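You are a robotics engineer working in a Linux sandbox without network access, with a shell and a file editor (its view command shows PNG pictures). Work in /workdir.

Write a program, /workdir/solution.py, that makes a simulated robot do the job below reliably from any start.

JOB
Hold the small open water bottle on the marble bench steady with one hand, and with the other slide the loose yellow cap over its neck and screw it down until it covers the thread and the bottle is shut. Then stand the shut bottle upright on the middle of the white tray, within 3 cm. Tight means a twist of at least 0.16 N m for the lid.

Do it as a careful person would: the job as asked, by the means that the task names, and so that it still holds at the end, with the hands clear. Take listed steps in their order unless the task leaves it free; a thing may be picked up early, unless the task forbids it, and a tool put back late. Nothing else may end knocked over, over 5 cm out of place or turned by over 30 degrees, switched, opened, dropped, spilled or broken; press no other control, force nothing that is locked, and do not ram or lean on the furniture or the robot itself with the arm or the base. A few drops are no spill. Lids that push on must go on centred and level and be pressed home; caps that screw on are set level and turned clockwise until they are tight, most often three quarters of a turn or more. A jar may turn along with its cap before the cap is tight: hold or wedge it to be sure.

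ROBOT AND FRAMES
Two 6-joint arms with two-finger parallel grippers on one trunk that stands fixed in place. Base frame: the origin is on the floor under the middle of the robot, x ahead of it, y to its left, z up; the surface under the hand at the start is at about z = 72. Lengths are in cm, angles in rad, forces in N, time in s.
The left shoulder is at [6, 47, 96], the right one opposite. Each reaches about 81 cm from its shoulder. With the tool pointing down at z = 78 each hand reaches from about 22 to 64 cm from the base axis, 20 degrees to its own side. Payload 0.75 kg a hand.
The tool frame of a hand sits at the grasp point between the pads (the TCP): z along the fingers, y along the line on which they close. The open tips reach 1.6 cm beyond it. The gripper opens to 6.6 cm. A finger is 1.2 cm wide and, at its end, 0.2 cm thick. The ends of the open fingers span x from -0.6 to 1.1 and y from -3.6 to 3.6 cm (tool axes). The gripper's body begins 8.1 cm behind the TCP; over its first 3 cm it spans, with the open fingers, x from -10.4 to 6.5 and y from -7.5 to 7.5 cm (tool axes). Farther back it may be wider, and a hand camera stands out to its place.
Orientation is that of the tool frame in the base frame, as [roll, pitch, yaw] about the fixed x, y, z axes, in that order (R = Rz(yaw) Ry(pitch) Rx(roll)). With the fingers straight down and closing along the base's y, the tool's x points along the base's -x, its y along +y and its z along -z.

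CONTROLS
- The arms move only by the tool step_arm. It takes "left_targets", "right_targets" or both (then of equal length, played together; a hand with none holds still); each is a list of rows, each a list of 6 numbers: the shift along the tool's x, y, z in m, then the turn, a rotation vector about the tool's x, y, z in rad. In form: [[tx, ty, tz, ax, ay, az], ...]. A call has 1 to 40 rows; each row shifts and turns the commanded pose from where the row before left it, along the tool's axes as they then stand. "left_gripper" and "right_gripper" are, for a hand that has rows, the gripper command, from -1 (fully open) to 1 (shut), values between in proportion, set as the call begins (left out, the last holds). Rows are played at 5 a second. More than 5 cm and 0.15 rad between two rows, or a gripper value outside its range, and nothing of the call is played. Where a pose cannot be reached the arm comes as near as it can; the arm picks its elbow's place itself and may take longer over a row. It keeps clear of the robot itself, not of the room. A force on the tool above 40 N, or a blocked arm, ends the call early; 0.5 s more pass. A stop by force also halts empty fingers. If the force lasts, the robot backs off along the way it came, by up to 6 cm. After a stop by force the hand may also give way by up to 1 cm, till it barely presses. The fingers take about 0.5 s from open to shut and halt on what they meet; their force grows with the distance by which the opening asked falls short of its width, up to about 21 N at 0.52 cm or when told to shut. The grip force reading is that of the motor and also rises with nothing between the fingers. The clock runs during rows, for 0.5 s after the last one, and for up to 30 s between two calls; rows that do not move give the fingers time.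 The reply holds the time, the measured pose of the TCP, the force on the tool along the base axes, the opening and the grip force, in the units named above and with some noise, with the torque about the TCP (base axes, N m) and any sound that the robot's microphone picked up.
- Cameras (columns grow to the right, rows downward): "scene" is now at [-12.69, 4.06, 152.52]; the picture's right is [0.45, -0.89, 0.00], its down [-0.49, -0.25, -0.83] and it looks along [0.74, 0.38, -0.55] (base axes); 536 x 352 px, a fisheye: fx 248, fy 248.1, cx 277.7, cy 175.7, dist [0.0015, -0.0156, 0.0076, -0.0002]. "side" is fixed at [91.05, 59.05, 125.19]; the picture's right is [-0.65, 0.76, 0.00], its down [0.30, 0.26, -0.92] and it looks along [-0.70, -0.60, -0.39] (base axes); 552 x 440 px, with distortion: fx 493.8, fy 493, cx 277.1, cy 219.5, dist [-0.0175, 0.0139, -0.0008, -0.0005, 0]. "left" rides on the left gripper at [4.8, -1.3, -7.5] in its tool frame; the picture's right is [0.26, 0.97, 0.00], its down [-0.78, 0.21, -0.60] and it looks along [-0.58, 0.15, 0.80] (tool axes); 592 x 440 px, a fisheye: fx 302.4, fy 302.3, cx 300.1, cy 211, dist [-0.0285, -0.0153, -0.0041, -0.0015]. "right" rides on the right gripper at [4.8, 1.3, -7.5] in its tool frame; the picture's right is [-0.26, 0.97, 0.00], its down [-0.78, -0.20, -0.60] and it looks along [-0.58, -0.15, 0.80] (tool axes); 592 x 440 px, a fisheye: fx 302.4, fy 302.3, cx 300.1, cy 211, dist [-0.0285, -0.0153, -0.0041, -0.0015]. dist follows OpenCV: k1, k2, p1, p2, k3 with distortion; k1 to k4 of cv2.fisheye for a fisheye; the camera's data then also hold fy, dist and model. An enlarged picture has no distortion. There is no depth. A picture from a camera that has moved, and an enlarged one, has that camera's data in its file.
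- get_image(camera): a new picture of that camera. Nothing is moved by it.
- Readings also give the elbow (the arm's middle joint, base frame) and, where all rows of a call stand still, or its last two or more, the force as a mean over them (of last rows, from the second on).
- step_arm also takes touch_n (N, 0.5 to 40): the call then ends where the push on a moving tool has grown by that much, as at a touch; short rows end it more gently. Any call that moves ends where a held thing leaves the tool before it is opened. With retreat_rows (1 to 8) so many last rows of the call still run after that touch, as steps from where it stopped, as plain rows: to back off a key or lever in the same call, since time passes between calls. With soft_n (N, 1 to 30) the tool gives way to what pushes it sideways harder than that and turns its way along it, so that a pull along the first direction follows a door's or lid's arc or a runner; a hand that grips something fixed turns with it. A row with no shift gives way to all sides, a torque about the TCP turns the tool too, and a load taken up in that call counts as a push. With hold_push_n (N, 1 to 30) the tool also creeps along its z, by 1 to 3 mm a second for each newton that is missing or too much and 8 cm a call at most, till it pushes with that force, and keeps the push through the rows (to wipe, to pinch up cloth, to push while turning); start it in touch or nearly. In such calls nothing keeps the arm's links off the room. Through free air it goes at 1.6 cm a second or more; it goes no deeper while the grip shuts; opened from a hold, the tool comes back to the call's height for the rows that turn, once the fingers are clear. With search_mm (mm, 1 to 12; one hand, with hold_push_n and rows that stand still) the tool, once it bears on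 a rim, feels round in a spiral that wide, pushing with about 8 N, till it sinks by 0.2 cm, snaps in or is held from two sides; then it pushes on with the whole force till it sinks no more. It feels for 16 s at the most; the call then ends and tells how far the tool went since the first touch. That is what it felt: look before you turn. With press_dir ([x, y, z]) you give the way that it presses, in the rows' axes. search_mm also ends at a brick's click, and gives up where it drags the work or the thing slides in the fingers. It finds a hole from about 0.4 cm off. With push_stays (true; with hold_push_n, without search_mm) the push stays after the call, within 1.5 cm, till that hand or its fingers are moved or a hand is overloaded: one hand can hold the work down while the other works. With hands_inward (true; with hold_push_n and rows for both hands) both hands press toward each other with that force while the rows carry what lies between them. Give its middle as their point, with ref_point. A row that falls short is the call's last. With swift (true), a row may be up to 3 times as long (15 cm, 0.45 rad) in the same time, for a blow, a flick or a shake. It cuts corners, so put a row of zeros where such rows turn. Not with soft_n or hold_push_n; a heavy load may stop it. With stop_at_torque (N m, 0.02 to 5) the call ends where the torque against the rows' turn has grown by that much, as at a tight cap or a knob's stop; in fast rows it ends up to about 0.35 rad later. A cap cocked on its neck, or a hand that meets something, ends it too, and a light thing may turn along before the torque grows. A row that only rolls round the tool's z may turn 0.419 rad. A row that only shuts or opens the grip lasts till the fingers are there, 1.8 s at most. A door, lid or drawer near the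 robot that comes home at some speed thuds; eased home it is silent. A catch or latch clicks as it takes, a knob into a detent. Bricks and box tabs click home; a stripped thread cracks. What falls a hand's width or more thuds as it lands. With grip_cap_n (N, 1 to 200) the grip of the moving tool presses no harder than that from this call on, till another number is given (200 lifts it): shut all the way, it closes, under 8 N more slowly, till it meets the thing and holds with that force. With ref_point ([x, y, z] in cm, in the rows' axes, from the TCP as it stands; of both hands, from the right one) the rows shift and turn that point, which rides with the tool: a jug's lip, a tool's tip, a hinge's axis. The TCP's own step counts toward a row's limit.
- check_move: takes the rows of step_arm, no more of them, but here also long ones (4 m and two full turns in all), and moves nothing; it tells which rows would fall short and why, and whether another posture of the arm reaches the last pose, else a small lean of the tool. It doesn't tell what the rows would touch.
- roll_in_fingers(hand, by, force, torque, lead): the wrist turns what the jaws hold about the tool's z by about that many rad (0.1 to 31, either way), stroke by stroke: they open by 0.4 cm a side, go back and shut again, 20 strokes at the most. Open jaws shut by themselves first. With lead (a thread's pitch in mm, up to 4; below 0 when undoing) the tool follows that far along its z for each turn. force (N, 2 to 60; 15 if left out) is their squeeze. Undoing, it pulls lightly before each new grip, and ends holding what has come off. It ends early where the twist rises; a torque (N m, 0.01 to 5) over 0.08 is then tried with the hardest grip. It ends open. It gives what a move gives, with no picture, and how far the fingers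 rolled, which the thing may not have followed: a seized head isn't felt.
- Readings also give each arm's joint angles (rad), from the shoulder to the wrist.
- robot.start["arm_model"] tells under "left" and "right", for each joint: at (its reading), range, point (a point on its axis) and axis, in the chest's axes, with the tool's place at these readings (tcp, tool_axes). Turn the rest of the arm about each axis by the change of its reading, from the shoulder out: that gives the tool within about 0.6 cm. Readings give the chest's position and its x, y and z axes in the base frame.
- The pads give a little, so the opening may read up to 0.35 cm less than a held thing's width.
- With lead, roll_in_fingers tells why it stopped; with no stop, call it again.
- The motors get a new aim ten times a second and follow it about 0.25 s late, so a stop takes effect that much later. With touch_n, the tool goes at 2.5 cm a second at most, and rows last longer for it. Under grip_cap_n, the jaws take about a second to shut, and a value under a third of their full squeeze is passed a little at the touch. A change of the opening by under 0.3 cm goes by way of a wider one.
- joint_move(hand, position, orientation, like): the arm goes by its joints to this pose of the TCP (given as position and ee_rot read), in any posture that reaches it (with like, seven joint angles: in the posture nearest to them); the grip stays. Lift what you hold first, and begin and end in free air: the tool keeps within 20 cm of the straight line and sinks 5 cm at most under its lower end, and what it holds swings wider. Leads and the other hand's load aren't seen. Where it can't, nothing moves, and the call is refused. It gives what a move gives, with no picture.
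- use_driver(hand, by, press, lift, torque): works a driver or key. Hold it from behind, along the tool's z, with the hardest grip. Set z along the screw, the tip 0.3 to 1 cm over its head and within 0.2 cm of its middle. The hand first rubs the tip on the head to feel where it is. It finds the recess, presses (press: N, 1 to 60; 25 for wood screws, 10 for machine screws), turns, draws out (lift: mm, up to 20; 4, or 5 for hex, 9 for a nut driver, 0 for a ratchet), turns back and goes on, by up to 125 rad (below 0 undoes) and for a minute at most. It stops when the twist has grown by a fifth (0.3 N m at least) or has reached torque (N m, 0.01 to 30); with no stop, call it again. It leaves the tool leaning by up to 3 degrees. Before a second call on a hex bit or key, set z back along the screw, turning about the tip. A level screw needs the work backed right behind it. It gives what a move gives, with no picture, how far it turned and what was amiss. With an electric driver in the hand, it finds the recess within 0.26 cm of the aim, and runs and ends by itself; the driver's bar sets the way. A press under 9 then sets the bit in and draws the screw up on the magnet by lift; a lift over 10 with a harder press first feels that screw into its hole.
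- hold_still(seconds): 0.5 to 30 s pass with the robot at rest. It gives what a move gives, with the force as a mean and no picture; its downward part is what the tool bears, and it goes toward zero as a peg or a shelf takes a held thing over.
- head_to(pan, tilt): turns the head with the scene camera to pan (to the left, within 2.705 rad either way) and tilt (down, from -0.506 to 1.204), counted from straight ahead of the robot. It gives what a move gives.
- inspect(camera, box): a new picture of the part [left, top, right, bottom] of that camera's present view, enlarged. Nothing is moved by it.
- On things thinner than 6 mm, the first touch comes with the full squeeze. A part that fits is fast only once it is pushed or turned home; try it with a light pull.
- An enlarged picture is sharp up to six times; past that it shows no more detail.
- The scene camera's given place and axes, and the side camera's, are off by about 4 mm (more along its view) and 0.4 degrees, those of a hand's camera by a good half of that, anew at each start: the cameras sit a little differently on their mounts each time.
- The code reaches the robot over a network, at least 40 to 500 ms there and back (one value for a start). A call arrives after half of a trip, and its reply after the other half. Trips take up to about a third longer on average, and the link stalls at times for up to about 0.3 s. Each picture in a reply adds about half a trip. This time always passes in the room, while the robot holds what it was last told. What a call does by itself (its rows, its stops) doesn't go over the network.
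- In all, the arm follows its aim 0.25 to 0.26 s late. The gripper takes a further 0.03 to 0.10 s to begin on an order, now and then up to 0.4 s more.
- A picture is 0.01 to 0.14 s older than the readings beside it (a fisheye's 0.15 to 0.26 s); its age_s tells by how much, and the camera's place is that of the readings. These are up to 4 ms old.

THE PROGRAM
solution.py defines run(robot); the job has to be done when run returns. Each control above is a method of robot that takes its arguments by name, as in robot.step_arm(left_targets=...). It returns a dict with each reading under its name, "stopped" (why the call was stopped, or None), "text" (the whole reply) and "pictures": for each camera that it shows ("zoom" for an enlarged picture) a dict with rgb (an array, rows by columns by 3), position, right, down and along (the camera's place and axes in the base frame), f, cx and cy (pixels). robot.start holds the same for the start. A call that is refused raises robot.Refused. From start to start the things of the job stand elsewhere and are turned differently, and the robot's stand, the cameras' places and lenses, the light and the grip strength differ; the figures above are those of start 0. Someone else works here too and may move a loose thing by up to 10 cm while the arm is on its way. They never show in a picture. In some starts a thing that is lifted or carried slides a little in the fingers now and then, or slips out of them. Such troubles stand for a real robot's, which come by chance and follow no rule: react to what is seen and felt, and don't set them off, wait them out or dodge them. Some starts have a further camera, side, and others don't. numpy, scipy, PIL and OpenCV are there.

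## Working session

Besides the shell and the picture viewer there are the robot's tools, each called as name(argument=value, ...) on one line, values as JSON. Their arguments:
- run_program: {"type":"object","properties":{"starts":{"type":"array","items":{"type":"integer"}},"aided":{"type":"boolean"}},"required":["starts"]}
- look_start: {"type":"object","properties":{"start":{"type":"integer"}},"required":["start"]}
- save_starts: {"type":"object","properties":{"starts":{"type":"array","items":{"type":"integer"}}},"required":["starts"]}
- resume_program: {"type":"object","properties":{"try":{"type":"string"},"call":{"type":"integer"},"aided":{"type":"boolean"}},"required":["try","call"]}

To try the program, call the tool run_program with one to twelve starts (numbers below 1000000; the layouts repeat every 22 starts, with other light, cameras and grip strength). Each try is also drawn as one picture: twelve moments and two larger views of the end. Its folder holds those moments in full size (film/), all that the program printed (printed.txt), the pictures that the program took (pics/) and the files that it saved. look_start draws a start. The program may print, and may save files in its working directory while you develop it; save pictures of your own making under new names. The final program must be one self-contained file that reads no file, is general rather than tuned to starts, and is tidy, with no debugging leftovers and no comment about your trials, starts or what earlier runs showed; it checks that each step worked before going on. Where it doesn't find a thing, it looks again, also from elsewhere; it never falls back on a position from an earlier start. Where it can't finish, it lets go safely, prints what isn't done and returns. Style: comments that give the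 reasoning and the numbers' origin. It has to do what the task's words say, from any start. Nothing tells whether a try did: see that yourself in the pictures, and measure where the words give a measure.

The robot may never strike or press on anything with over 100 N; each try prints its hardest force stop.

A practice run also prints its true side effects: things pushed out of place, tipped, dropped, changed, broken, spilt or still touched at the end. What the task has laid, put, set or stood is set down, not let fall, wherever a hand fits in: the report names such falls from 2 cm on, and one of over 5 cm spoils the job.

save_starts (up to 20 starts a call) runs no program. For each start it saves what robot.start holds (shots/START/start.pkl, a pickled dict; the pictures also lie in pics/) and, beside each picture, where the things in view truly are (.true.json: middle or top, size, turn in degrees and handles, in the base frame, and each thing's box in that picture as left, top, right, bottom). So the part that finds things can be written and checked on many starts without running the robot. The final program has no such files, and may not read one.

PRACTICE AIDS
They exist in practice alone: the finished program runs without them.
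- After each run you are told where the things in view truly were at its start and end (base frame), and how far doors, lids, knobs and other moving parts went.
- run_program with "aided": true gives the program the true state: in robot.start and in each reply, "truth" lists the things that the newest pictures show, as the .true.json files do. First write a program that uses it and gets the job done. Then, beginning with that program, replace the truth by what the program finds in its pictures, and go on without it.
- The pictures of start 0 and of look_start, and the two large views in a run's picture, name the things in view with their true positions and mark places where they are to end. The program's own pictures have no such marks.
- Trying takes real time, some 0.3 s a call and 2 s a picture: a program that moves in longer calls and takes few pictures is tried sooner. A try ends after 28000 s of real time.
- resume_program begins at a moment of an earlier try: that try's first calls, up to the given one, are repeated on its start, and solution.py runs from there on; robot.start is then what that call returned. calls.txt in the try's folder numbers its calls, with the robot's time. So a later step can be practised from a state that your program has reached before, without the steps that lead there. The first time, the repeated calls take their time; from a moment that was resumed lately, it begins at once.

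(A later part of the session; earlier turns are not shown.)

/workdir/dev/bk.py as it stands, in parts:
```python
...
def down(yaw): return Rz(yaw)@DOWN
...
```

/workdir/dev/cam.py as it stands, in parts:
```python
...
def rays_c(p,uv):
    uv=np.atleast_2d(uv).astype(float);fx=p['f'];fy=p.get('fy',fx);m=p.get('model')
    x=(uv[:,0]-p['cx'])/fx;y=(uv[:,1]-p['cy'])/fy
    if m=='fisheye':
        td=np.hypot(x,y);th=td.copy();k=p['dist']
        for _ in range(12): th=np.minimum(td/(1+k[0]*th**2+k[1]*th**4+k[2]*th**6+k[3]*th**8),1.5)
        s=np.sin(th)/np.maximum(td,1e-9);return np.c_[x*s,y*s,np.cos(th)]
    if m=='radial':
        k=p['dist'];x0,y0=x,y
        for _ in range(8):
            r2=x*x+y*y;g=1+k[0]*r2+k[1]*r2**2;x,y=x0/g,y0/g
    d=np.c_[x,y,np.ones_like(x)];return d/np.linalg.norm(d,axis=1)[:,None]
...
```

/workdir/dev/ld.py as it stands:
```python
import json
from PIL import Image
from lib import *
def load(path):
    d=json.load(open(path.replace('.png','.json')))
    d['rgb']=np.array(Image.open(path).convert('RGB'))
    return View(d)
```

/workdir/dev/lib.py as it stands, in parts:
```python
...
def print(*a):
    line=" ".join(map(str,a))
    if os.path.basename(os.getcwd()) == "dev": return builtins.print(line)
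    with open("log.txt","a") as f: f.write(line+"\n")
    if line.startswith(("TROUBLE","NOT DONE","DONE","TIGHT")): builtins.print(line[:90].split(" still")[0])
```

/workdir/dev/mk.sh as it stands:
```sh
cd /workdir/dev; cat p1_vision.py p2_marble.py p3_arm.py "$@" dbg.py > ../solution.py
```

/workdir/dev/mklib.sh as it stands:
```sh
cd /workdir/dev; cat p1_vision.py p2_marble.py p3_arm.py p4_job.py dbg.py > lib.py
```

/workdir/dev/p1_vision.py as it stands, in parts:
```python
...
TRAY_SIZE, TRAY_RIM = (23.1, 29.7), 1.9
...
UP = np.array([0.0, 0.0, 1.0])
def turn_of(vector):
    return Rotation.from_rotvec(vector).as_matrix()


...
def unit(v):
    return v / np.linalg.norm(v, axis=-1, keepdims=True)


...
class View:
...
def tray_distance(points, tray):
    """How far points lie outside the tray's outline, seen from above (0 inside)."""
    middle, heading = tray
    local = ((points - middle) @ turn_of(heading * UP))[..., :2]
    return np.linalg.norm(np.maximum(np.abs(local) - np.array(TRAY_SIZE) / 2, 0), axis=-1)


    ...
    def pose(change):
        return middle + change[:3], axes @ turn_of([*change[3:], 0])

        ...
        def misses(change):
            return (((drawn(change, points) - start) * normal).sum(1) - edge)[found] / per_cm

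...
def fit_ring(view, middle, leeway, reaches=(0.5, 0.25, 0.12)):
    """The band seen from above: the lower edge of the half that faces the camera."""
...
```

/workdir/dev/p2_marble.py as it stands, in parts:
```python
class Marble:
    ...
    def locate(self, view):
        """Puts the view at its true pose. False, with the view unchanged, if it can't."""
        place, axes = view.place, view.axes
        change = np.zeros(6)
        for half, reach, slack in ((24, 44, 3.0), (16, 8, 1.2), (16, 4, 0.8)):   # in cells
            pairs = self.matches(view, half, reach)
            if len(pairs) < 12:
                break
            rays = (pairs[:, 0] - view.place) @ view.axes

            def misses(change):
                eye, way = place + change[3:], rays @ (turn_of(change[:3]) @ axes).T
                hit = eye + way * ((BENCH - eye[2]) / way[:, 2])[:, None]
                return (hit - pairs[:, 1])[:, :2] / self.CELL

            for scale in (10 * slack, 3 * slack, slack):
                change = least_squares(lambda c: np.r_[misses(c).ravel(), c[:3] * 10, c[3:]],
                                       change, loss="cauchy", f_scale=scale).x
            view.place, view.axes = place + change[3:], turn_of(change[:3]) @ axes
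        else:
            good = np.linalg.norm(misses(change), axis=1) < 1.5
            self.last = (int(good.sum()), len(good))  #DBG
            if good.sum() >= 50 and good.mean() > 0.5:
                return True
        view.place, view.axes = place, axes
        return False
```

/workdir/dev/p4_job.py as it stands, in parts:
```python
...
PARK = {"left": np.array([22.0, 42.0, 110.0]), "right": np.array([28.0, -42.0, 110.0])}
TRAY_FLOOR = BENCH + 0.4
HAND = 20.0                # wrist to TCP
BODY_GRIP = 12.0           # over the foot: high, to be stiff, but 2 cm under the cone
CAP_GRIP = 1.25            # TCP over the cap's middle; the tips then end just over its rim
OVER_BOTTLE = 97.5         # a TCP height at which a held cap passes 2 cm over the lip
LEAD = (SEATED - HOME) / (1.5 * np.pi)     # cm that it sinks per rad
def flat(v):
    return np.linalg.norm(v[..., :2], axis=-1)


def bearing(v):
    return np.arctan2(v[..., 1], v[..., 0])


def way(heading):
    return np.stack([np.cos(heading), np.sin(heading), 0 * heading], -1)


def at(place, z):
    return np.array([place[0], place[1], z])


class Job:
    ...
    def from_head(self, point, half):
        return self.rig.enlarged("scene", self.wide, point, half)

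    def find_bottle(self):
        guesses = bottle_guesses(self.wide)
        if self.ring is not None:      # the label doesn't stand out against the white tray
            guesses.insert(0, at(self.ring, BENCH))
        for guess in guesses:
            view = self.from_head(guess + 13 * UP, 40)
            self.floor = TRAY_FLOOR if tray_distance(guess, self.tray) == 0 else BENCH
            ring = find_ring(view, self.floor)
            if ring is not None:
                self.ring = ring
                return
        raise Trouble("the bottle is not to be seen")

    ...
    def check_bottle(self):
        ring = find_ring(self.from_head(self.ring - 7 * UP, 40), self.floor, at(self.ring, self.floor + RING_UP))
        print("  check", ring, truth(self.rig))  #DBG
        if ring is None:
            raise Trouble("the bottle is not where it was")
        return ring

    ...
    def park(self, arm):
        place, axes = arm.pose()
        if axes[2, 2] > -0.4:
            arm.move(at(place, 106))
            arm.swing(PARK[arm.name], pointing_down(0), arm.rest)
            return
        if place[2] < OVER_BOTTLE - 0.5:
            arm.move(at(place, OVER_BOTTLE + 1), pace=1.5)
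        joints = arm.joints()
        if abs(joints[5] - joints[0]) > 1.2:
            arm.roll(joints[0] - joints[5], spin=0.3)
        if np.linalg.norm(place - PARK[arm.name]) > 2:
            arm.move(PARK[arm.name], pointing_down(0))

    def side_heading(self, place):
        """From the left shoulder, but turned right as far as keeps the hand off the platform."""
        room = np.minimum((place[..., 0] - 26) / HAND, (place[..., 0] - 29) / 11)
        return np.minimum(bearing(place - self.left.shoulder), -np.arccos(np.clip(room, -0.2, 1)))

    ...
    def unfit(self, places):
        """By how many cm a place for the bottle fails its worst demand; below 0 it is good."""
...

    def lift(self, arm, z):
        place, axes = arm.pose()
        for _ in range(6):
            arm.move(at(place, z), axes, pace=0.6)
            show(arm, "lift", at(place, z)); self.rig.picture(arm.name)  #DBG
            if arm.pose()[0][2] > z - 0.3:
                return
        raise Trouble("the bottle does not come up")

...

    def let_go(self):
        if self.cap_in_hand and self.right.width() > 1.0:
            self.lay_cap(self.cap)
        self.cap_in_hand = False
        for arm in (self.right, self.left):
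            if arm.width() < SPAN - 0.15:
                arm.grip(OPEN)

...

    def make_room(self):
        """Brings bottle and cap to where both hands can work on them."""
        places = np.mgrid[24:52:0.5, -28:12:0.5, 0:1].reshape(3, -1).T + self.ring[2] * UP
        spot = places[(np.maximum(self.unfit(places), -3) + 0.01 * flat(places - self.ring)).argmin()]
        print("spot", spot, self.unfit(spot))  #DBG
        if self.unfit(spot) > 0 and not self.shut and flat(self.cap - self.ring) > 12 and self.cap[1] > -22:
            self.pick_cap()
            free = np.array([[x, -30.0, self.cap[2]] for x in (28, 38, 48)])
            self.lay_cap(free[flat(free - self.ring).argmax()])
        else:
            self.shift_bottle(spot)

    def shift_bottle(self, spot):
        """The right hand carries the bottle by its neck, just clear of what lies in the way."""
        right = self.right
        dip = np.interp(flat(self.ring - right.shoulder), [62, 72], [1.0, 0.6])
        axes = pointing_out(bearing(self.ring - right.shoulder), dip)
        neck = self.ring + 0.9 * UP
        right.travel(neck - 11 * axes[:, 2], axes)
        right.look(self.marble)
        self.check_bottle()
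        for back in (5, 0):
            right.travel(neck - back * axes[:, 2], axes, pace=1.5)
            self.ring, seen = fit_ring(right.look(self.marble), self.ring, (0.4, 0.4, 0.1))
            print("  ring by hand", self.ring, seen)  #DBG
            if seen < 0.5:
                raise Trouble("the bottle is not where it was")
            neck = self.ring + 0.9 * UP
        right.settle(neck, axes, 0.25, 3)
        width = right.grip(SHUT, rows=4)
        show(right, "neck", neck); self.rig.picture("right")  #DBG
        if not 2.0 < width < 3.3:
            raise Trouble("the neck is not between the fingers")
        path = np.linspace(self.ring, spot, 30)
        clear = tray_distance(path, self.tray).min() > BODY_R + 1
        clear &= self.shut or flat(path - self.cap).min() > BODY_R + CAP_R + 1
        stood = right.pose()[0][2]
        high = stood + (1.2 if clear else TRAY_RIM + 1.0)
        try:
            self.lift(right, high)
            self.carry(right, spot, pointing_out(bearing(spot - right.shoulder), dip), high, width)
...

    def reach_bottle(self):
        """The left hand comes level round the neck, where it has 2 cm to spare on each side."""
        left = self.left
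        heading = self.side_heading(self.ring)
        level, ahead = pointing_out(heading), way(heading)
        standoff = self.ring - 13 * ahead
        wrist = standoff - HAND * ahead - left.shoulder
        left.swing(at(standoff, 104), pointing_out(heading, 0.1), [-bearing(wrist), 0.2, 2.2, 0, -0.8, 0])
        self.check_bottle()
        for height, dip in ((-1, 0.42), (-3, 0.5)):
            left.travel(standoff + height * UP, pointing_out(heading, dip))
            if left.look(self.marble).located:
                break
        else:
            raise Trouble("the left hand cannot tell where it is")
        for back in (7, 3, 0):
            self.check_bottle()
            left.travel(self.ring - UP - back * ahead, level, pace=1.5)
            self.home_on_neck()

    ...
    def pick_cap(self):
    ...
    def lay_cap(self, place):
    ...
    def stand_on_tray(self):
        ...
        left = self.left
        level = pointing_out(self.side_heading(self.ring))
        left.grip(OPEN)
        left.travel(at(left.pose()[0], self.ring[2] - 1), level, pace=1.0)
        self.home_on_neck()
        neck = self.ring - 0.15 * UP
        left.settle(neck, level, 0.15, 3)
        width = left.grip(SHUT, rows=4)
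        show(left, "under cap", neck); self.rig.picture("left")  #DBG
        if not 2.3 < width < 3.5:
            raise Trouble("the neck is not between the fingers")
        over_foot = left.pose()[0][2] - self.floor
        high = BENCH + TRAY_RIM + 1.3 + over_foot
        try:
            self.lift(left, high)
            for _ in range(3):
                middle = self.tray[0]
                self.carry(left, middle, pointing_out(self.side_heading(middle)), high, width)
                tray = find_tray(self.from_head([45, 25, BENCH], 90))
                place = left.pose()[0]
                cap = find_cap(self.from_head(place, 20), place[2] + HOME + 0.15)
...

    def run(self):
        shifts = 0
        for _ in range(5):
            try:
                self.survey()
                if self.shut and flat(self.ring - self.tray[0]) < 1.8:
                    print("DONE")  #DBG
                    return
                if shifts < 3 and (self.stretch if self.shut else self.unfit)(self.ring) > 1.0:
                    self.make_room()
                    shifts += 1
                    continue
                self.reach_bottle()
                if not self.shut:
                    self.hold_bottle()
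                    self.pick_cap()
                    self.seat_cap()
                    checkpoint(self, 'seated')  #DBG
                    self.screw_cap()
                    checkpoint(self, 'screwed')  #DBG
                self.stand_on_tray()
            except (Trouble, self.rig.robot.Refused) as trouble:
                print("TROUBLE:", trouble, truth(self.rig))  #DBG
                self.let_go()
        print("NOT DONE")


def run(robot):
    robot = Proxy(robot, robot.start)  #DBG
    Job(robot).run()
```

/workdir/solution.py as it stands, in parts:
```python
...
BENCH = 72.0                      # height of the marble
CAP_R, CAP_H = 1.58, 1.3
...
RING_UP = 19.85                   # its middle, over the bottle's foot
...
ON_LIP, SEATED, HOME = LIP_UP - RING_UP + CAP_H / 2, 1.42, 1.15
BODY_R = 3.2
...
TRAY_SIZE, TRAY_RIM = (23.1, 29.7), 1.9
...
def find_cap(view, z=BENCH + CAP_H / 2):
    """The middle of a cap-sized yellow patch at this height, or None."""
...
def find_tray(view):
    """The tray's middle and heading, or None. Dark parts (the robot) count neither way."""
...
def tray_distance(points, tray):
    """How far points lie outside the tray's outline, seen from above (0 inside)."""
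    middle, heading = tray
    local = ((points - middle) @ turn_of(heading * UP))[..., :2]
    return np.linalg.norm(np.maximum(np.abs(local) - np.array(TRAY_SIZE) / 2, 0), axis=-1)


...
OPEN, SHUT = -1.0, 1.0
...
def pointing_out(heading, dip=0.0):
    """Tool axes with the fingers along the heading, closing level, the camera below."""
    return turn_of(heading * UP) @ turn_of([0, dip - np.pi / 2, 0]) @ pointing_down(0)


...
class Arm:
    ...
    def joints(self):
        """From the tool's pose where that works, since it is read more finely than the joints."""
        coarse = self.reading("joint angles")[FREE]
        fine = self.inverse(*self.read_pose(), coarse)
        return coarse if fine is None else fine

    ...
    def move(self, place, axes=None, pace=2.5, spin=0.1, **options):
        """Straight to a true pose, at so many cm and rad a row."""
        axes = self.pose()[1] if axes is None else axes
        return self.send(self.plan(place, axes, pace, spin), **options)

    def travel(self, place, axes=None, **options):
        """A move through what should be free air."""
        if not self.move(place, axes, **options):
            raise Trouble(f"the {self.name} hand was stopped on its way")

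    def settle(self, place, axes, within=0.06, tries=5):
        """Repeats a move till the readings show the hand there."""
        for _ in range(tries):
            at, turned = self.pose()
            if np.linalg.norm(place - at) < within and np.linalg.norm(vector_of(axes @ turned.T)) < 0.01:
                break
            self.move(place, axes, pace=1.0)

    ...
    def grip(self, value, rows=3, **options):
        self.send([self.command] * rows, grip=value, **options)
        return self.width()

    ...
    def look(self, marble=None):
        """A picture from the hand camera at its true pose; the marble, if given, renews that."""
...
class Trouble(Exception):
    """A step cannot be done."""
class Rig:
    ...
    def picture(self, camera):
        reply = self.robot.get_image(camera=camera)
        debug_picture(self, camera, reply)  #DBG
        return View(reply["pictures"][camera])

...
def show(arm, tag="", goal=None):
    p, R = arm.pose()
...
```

View /tmp/m.png

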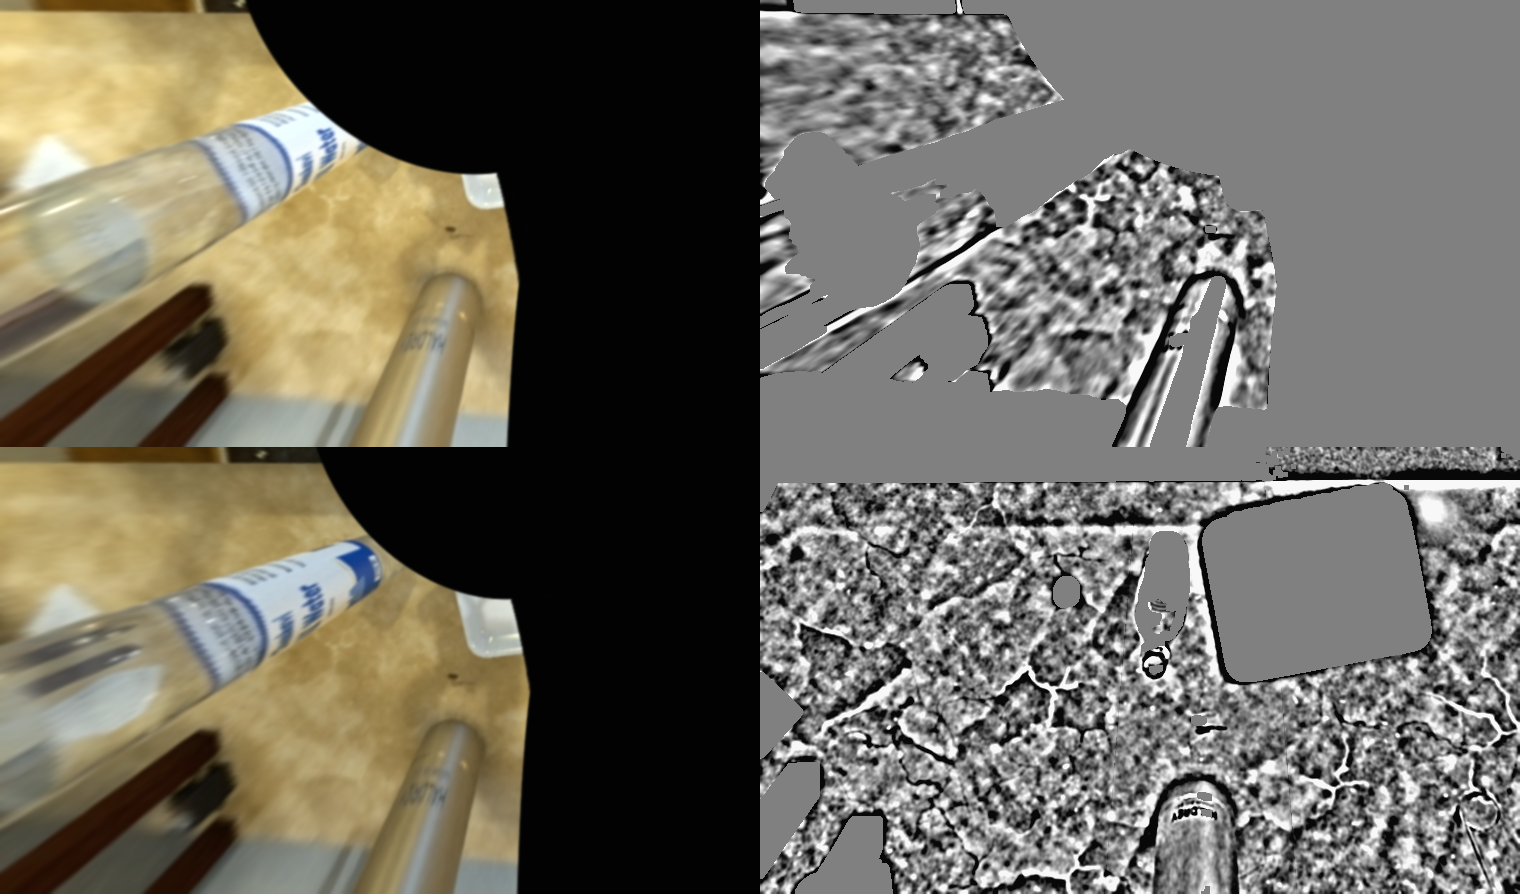

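```bash
cd /workdir; python - <<'E'
s=open('dev/p2_marble.py').read()
s=s.replace('''        """Puts the view at its true pose. False, with the view unchanged, if it can't."""
        place, axes = view.place, view.axes
        change = np.zeros(6)
''','''        """Puts the view at its true pose. False, with the view unchanged, if it can't."""
        place, axes = view.place, view.axes
        # A nod of a few degrees stretches a slanting view past matching, so several are tried.
        for nod in (0, 0.05, -0.05, 0.1, -0.1):
            view.place, view.axes = place, turn_of(nod * unit(np.cross(UP, axes[:, 2]))) @ axes
            if self.refine(view):
                return True
        view.place, view.axes = place, axes
        return False

    def refine(self, view):
        place, axes = view.place, view.axes
        change = np.zeros(6)
''')
s=s.replace('''            if len(pairs) < 12:
                break
''','''            if len(pairs) < 12:
                return False
''')
a=s.index("        else:\n            good =")
s=s[:a]+'''        good = np.linalg.norm(misses(change), axis=1) < 1.5
        self.last = (int(good.sum()), len(good))  #DBG
        return good.sum() >= 50 and good.mean() > 0.5
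'''
open('dev/p2_marble.py','w').write(s)

s=open('dev/p1_vision.py').read()
s=s.replace('''    """How far points lie outside the tray's outline, seen from above (0 inside)."""
    middle, heading = tray
    local = ((points - middle) @ turn_of(heading * UP))[..., :2]
    return np.linalg.norm(np.maximum(np.abs(local) - np.array(TRAY_SIZE) / 2, 0), axis=-1)
''','''    """How far points lie outside the tray's outline, seen from above; below 0 inside it."""
    middle, heading = tray
    beyond = np.abs(((points - middle) @ turn_of(heading * UP))[..., :2]) - np.array(TRAY_SIZE) / 2
    return np.linalg.norm(np.maximum(beyond, 0), axis=-1) + np.minimum(beyond.max(-1), 0)
''')
open('dev/p1_vision.py','w').write(s)
E
cd dev; sh mklib.sh; cat > t11.py <<'E'
from ld import *
import pickle
P='../runs/023_start8/pics/'
import glob
st=pickle.load(open('../shots/8/start.pkl','rb'))
for f in sorted(glob.glob(P+'*_right.png'))[-9:]+sorted(glob.glob('../runs/025_start1/pics/0[23]*_right.png')):
    v=load(f)
    # tool pose from the camera's mount
    C=np.c_[[-0.26,0.97,0],[-0.78,-0.20,-0.60],[-0.58,-0.15,0.80]]
    axes=v.axes@Rotation.from_matrix(C).as_matrix().T
    place=v.place-axes@np.array([4.8,1.3,-7.5])
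    fits=[fit_ring(v,place-low*UP,(0.3,0.3,0.3)) for low in (0.9,1.5,2.1,2.7)]
    print(f[-25:],[(np.round(r-place,2).tolist(),round(float(s),2)) for r,s in fits])
E
python t11.py
```

```text
start8/pics/027_right.png [([-0.39, 0.05, -1.51], 0.6), ([-0.15, 0.26, -1.82], 0.82), ([-0.01, 0.38, -2.01], 0.92), ([0.35, 0.31, -2.21], 0.38)]
start8/pics/032_right.png [([0.0, 0.0, -0.9], 0.0), ([-0.26, 0.14, -1.9], 0.62), ([-0.02, 0.34, -2.22], 0.75), ([0.14, 0.4, -2.4], 0.78)]
start8/pics/038_right.png [([0.0, 0.0, -0.9], 0.0), ([-0.25, 0.14, -1.9], 0.58), ([-0.01, 0.33, -2.21], 0.77), ([0.17, 0.4, -2.41], 0.73)]
start8/pics/050_right.png [([-0.05, 0.22, -1.09], 0.6), ([0.16, 0.38, -1.32], 0.7), ([0.0, 0.0, -2.1], 0.0), ([0.0, 0.0, -2.7], 0.0)]
start8/pics/055_right.png [([0.16, 0.01, -0.72], 0.08), ([-0.58, -0.1, -2.13], 0.62), ([-0.31, 0.13, -2.53], 0.75), ([-0.11, 0.3, -2.82], 0.9)]
start8/pics/061_right.png [([0.18, 0.03, -0.68], 0.08), ([-0.57, -0.11, -2.14], 0.7), ([-0.32, 0.11, -2.52], 0.7), ([-0.11, 0.29, -2.84], 0.85)]
start8/pics/074_right.png [([-0.05, 0.19, -1.05], 0.58), ([0.14, 0.34, -1.26], 0.63), ([0.0, 0.0, -2.1], 0.0), ([0.0, 0.0, -2.7], 0.0)]
start8/pics/079_right.png [([-0.03, 0.2, -1.07], 0.57), ([0.17, 0.34, -1.29], 0.63), ([0.0, 0.0, -2.1], 0.0), ([0.0, 0.0, -2.7], 0.0)]
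start8/pics/085_right.png [([-0.03, 0.2, -1.07], 0.58), ([0.18, 0.36, -1.31], 0.65), ([0.0, 0.0, -2.1], 0.0), ([0.0, 0.0, -2.7], 0.0)]
start1/pics/023_right.png [([0.12, 0.26, -0.99], 0.62), ([0.05, -0.04, -1.48], 0.08), ([0.0, 0.0, -2.1], 0.0), ([0.0, 0.0, -2.7], 0.0)]
start1/pics/025_right.png [([0.13, 0.27, -1.03], 0.7), ([0.29, 0.15, -1.09], 0.6), ([0.0, 0.0, -2.1], 0.0), ([0.0, 0.0, -2.7], 0.0)]
start1/pics/027_right.png [([0.12, 0.26, -1.02], 0.62), ([0.29, 0.14, -1.09], 0.6), ([0.0, 0.0, -2.1], 0.0), ([0.0, 0.0, -2.7], 0.0)]
start1/pics/030_right.png [([0.04, 0.33, -1.05], 0.67), ([0.24, 0.24, -1.1], 0.42), ([0.0, 0.0, -2.1], 0.0), ([0.0, 0.0, -2.7], 0.0)]
```

```bash
cd /workdir; python - <<'E'
s=open('dev/p4_job.py').read()
a=s.index("    def lift(self, arm, z):")
b=s.index("    def let_go(self):")
s=s[:a]+'''    def floor_at(self, place):
        return TRAY_FLOOR if tray_distance(place, self.tray) < 0 else BENCH

    def room_at(self, places):
        """How many cm a bottle standing at these places has to spare from rim and cap."""
        out = tray_distance(places, self.tray)
        room = np.maximum(out, -out - TRAY_WALL)
        return (room if self.shut else np.minimum(room, flat(places - self.cap) - CAP_R)) - BODY_R

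    def carry(self, arm, goal, attitude, clearance, leg, slide):
        """Lifts the held bottle, takes it toward the goal in short legs and sets it down.

        attitude(place) gives the hand's axes, slide() how far the bottle has sunk in the
        fingers. A bottle that has slid is set down at the first free place, to be gripped anew;
        the legs are short so that a foot which then drags cannot tip it. True if it got there.
        """
        place = arm.pose()[0]
        over_foot, sunk, arrived = place[2] - self.floor, 0.0, False
        try:
            for _ in range(30):
                high = BENCH + clearance + over_foot + sunk
                ahead = at(goal() - place, 0)
                if arm.pose()[0][2] > high - 0.4:
                    place = place + ahead * min(1, leg / max(flat(ahead), 1e-6))
                arm.travel(at(place, high), attitude(place), pace=0.9, spin=0.05)
                sunk = slide()
                show(arm, f"carry sunk {sunk:.2f}", at(place, high))  #DBG
                arrived = flat(goal() - arm.pose()[0]) < 0.6
                if arrived or (sunk > 0.4 and self.room_at(place) > 0.5):
                    break
        finally:
            self.floor = self.floor_at(place)
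            self.ring = at(place, self.floor + RING_UP)
            if arm.width() > 1.0:
                self.set_down(arm, at(place, self.floor + over_foot + sunk), attitude(place))
        return arrived

    def set_down(self, arm, place, axes):
        """Lowers the bottle, the last part in 0.4 cm steps till the hand sinks no more."""
        if arm.pose()[0][2] > place[2] + 1.2:
            arm.move(place + 0.8 * UP, axes, pace=0.5)
        heights = [arm.pose()[0][2]]
        for _ in range(12):
            arm.move(at(place, heights[-1] - 0.4), axes, pace=0.2)
            show(arm, "lower", place)  #DBG
            heights.append(arm.pose()[0][2])
            # Friction alone can stall the arm for one step, so above the place it takes two.
            steps = 1 if heights[-1] < place[2] else 2
            if len(heights) > steps and heights[-1 - steps] - heights[-1] < 0.12 * steps:
                break
        arm.grip(OPEN, rows=4)
        show(arm, "released", place)  #DBG

'''+s[b:]

a=s.index("    def make_room(self):")
b=s.index("    def reach_bottle(self):")
s=s[:a]+'''    def make_room(self):
        """Brings bottle and cap to where both hands can work on them."""
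        places = np.mgrid[24:52:0.5, -28:12:0.5, 0:1].reshape(3, -1).T + self.ring[2] * UP
        blocked = self.room_at(np.linspace(self.ring, places, 20)[3:]).min(0) < 1
        spot = places[(np.maximum(self.unfit(places), -1.5) + blocked + 0.01 * flat(places - self.ring)).argmin()]
        print("spot", spot, self.unfit(spot))  #DBG
        if self.unfit(spot) > 0 and not self.shut and flat(self.cap - self.ring) > 12 and self.cap[1] > -22:
            self.pick_cap()
            free = np.array([[x, -30.0, self.cap[2]] for x in (28, 38, 48)])
            self.lay_cap(free[flat(free - self.ring).argmax()])
        else:
            self.shift_bottle(spot)

    def slanted(self, place):
        """The right hand's axes at the neck: steep, or flatter where it must reach far."""
        out = place - self.right.shoulder
        return pointing_out(bearing(out), np.interp(flat(out), [62, 72], [1.0, 0.6]))

    def home_on_band(self):
        self.ring, seen = fit_ring(self.right.look(self.marble), self.ring, (0.4, 0.4, 0.05), (0.8, 0.5, 0.25, 0.12))
        print("  ring by hand", self.ring, seen)  #DBG
        if seen < 0.4:
            raise Trouble("the bottle is not where it was")

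    def shift_bottle(self, spot):
        """The right hand carries the bottle by its neck, just clear of what lies in the way."""
        right, axes = self.right, self.slanted(self.ring)
        right.travel(self.ring + NECK_GRIP * UP - 11 * axes[:, 2], axes)
        right.look(self.marble)
        self.check_bottle()
        for back in (5, 0):
            right.travel(self.ring + NECK_GRIP * UP - back * axes[:, 2], axes, pace=1.5)
            self.home_on_band()
        for _ in range(8):
            right.settle(self.ring + NECK_GRIP * UP, self.slanted(self.ring), 0.25, 3)
            width = right.grip(SHUT, rows=4)
            show(right, "neck", self.ring + NECK_GRIP * UP)  #DBG
            if not 2.0 < width < 3.3:
                raise Trouble("the neck is not between the fingers")
            self.home_on_band()
            place, axes = right.pose()
            band = (self.ring - place) @ axes
            free = self.room_at(np.linspace(self.ring, spot, 30)).min() > 0.5 and self.floor == BENCH
            if self.carry(right, lambda: spot, self.slanted, 1.4 if free else OVER_RIM, 2.5, lambda: self.band_sunk(band)):
                break
            self.home_on_band()
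        place, axes = right.pose()
        right.travel(place - 8 * axes[:, 2], pace=1.5)

    def band_sunk(self, band):
        """How far the right camera sees the band below its former place in the tool's axes."""
        view = self.right.look(self.marble)
        place, axes = self.right.pose()
        was = place + axes @ band
        fits = [fit_ring(view, was - low * UP, (0.05, 0.05, 0.3)) for low in (0, 0.6, 1.2, 1.8)]
        ring, seen = max(fits, key=lambda fit: fit[1])
        if seen < 0.3 or self.right.width() < 1.0:
            raise Trouble("the bottle has slipped from the fingers")
        return was[2] - ring[2]

'''+s[b:]

a=s.index("        over_foot = left.pose()[0][2] - self.floor\n        high")
b=s.index("    def run(self):")
s=s[:a]+'''        self.carry(left, lambda: self.tray[0], lambda place: pointing_out(self.side_heading(place)), OVER_RIM, 8,
                   lambda: self.cap_sunk(width))

    def cap_sunk(self, width):
        """Fingers that stand wider have the cap between them, not on them. Over the tray, the
        head camera also tells anew where tray and cap are, for the arm's error has changed."""
        left = self.left
        if left.width() < 1.0:
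            raise Trouble("the bottle has slipped from the fingers")
        sunk = 1.0 if left.width() > width + 0.2 else 0.0
        place = left.pose()[0]
        if flat(self.tray[0] - place) < 8:
            self.tray = find_tray(self.from_head([45, 25, BENCH], 90)) or self.tray
            cap = find_cap(self.from_head(place, 20), place[2] + HOME + 0.15 - sunk)
            print("tray now", self.tray, "cap", None if cap is None else cap - place)  #DBG
            if cap is not None:
                left.shift = left.shift + at(cap - place, 0)
        return sunk

'''+s[b:]
s=s.replace('''TRAY_FLOOR = BENCH + 0.4
''','''TRAY_FLOOR = BENCH + 0.4
TRAY_WALL = 2.5            # from the tray's outline to its flat floor
OVER_RIM = TRAY_RIM + 1.5
NECK_GRIP = 0.9            # TCP over the band; the slanted tips then end where the cone begins
''')
s=s.replace("self.floor = TRAY_FLOOR if tray_distance(guess, self.tray) == 0 else BENCH","self.floor = self.floor_at(guess)")
s=s.replace("        if axes[2, 2] > -0.4:\n","        if arm.joints()[4] < 0.3:\n")
s=s.replace('''        show(left, "under cap", neck); self.rig.picture("left")  #DBG''','''        show(left, "under cap", neck)  #DBG''')
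s=s.replace("for _ in range(5):\n            try:","for _ in range(8):\n            try:")
open('dev/p4_job.py','w').write(s)
E
sh dev/mk.sh p4_job.py; python -c "import ast;ast.parse(open('/workdir/solution.py').read())"
```

```text
(no output)
```

run_program(starts=[1,3,6,8,9,10], aided=true)

```text
start 1: the program ran to its end; ended at 230 s after 170 calls; force stops 0; side effects: none; picture: runs/026_start1/film.png
truly, at the start (base frame, cm): still water bottle middle [52.4, -7.5, 82.6], turned -152.0 degrees; white tray middle [47.2, 25.3, 72.9], turned 90.0 degrees; lid middle [39.0, -20.0, 72.6], turned -90.0 degrees; flask lid middle [72.5, -0.9, 101.2], turned -87.0 degrees; steel flask middle [72.6, -2.4, 86.6], turned -87.0 degrees
truly, at the end (base frame, cm): still water bottle middle [47.4, 25.3, 83.0], turned -110.0 degrees; white tray middle [47.2, 25.3, 72.9], turned 90.0 degrees; lid middle [47.4, 25.3, 93.4], turned 6.0 degrees
truly, parts that move: left low cupboard door turns from 0 (shut) to 108 (open) degrees: 0 at the start, 0 to 0 on the way, 0 at the end
TIGHT after 5.06 twist 0.38
DONE

start 3: the program ran to its end; ended at 135 s after 101 calls; force stops 0; side effects: none; picture: runs/026_start3/film.png
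truly, at the start (base frame, cm): still water bottle middle [33.4, -5.2, 82.6], turned 165.0 degrees; white tray middle [37.4, 16.8, 72.9], turned 11.0 degrees; lid middle [39.0, -20.0, 72.6], turned -90.0 degrees
truly, at the end (base frame, cm): still water bottle middle [37.3, 17.0, 83.0], turned 176.0 degrees; white tray middle [37.4, 16.8, 72.9], turned 11.0 degrees; lid middle [37.3, 17.0, 93.4], turned -11.0 degrees
TIGHT after 4.74 twist 0.52
DONE

start 6: the program ran to its end; ended at 230 s after 140 calls; force stops 0; side effects: none; picture: runs/026_start6/film.png
truly, at the start (base frame, cm): still water bottle middle [41.7, -12.6, 82.6], turned 177.0 degrees; white tray middle [35.8, 11.0, 72.9], turned -120.0 degrees; lid middle [39.0, -25.0, 72.6], turned -90.0 degrees; flask lid middle [72.5, -5.9, 101.2], turned -87.0 degrees; steel flask middle [72.6, -7.4, 86.6], turned -87.0 degrees
truly, at the end (base frame, cm): still water bottle middle [36.6, 10.2, 83.0], turned -178.0 degrees; white tray middle [35.8, 11.0, 72.9], turned -120.0 degrees; lid middle [36.6, 10.2, 93.4], turned -113.0 degrees
TIGHT after 6.57 twist 0.36
DONE

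start 8: the program ran to its end; ended at 255 s after 177 calls; force stops 0; side effects: none; picture: runs/026_start8/film.png
truly, at the start (base frame, cm): still water bottle middle [34.8, -19.0, 82.6], turned 133.0 degrees; white tray middle [40.3, 19.2, 72.9], turned -147.0 degrees; lid middle [44.0, -20.0, 72.6], turned -90.0 degrees
truly, at the end (base frame, cm): still water bottle middle [40.6, 18.8, 83.0], turned 165.0 degrees; white tray middle [40.3, 19.2, 72.9], turned -147.0 degrees; lid middle [40.6, 18.8, 93.4], turned -41.0 degrees
truly, parts that move: top chest drawer slides from 0 (shut) to 343 (open) mm: 0 at the start, 0 to 0 on the way, 0 at the end; left low cupboard door turns from 0 (shut) to 108 (open) degrees: 0 at the start, 0 to 0 on the way, 0 at the end
TIGHT after 4.74 twist 0.615
DONE

start 9: the program ran to its end; ended at 151 s after 104 calls; force stops 0; side effects: none; picture: runs/026_start9/film.png
truly, at the start (base frame, cm): still water bottle middle [41.4, -7.4, 82.6], turned 119.0 degrees; white tray middle [39.8, 16.4, 72.9], turned 98.0 degrees; lid middle [39.0, -25.0, 72.6], turned -90.0 degrees; flask lid middle [72.5, -5.9, 101.2], turned -87.0 degrees; steel flask middle [72.6, -7.5, 86.6], turned -87.0 degrees
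truly, at the end (base frame, cm): still water bottle middle [38.2, 17.5, 83.0], turned 127.0 degrees; white tray middle [39.8, 16.4, 72.9], turned 98.0 degrees; lid middle [38.2, 17.5, 93.4], turned 0.0 degrees
TIGHT after 5.81 twist 0.385
DONE

start 10: the program ran to its end; ended at 308 s after 199 calls; force stops 0; side effects: none; picture: runs/026_start10/film.png
truly, at the start (base frame, cm): still water bottle middle [47.7, -4.2, 82.6], turned 54.0 degrees; white tray middle [40.5, 34.1, 72.9], turned 20.0 degrees; lid middle [39.0, -20.0, 72.6], turned -90.0 degrees; flask lid middle [72.5, -0.9, 101.2], turned -87.0 degrees
truly, at the end (base frame, cm): still water bottle middle [40.9, 34.9, 83.0], turned 76.0 degrees; white tray middle [40.5, 34.1, 72.9], turned 20.0 degrees; lid middle [40.9, 34.9, 93.4], turned 2.0 degrees
TROUBLE: cap and neck are not to be made out
TIGHT after 4.74 twist 0.41
DONE
```

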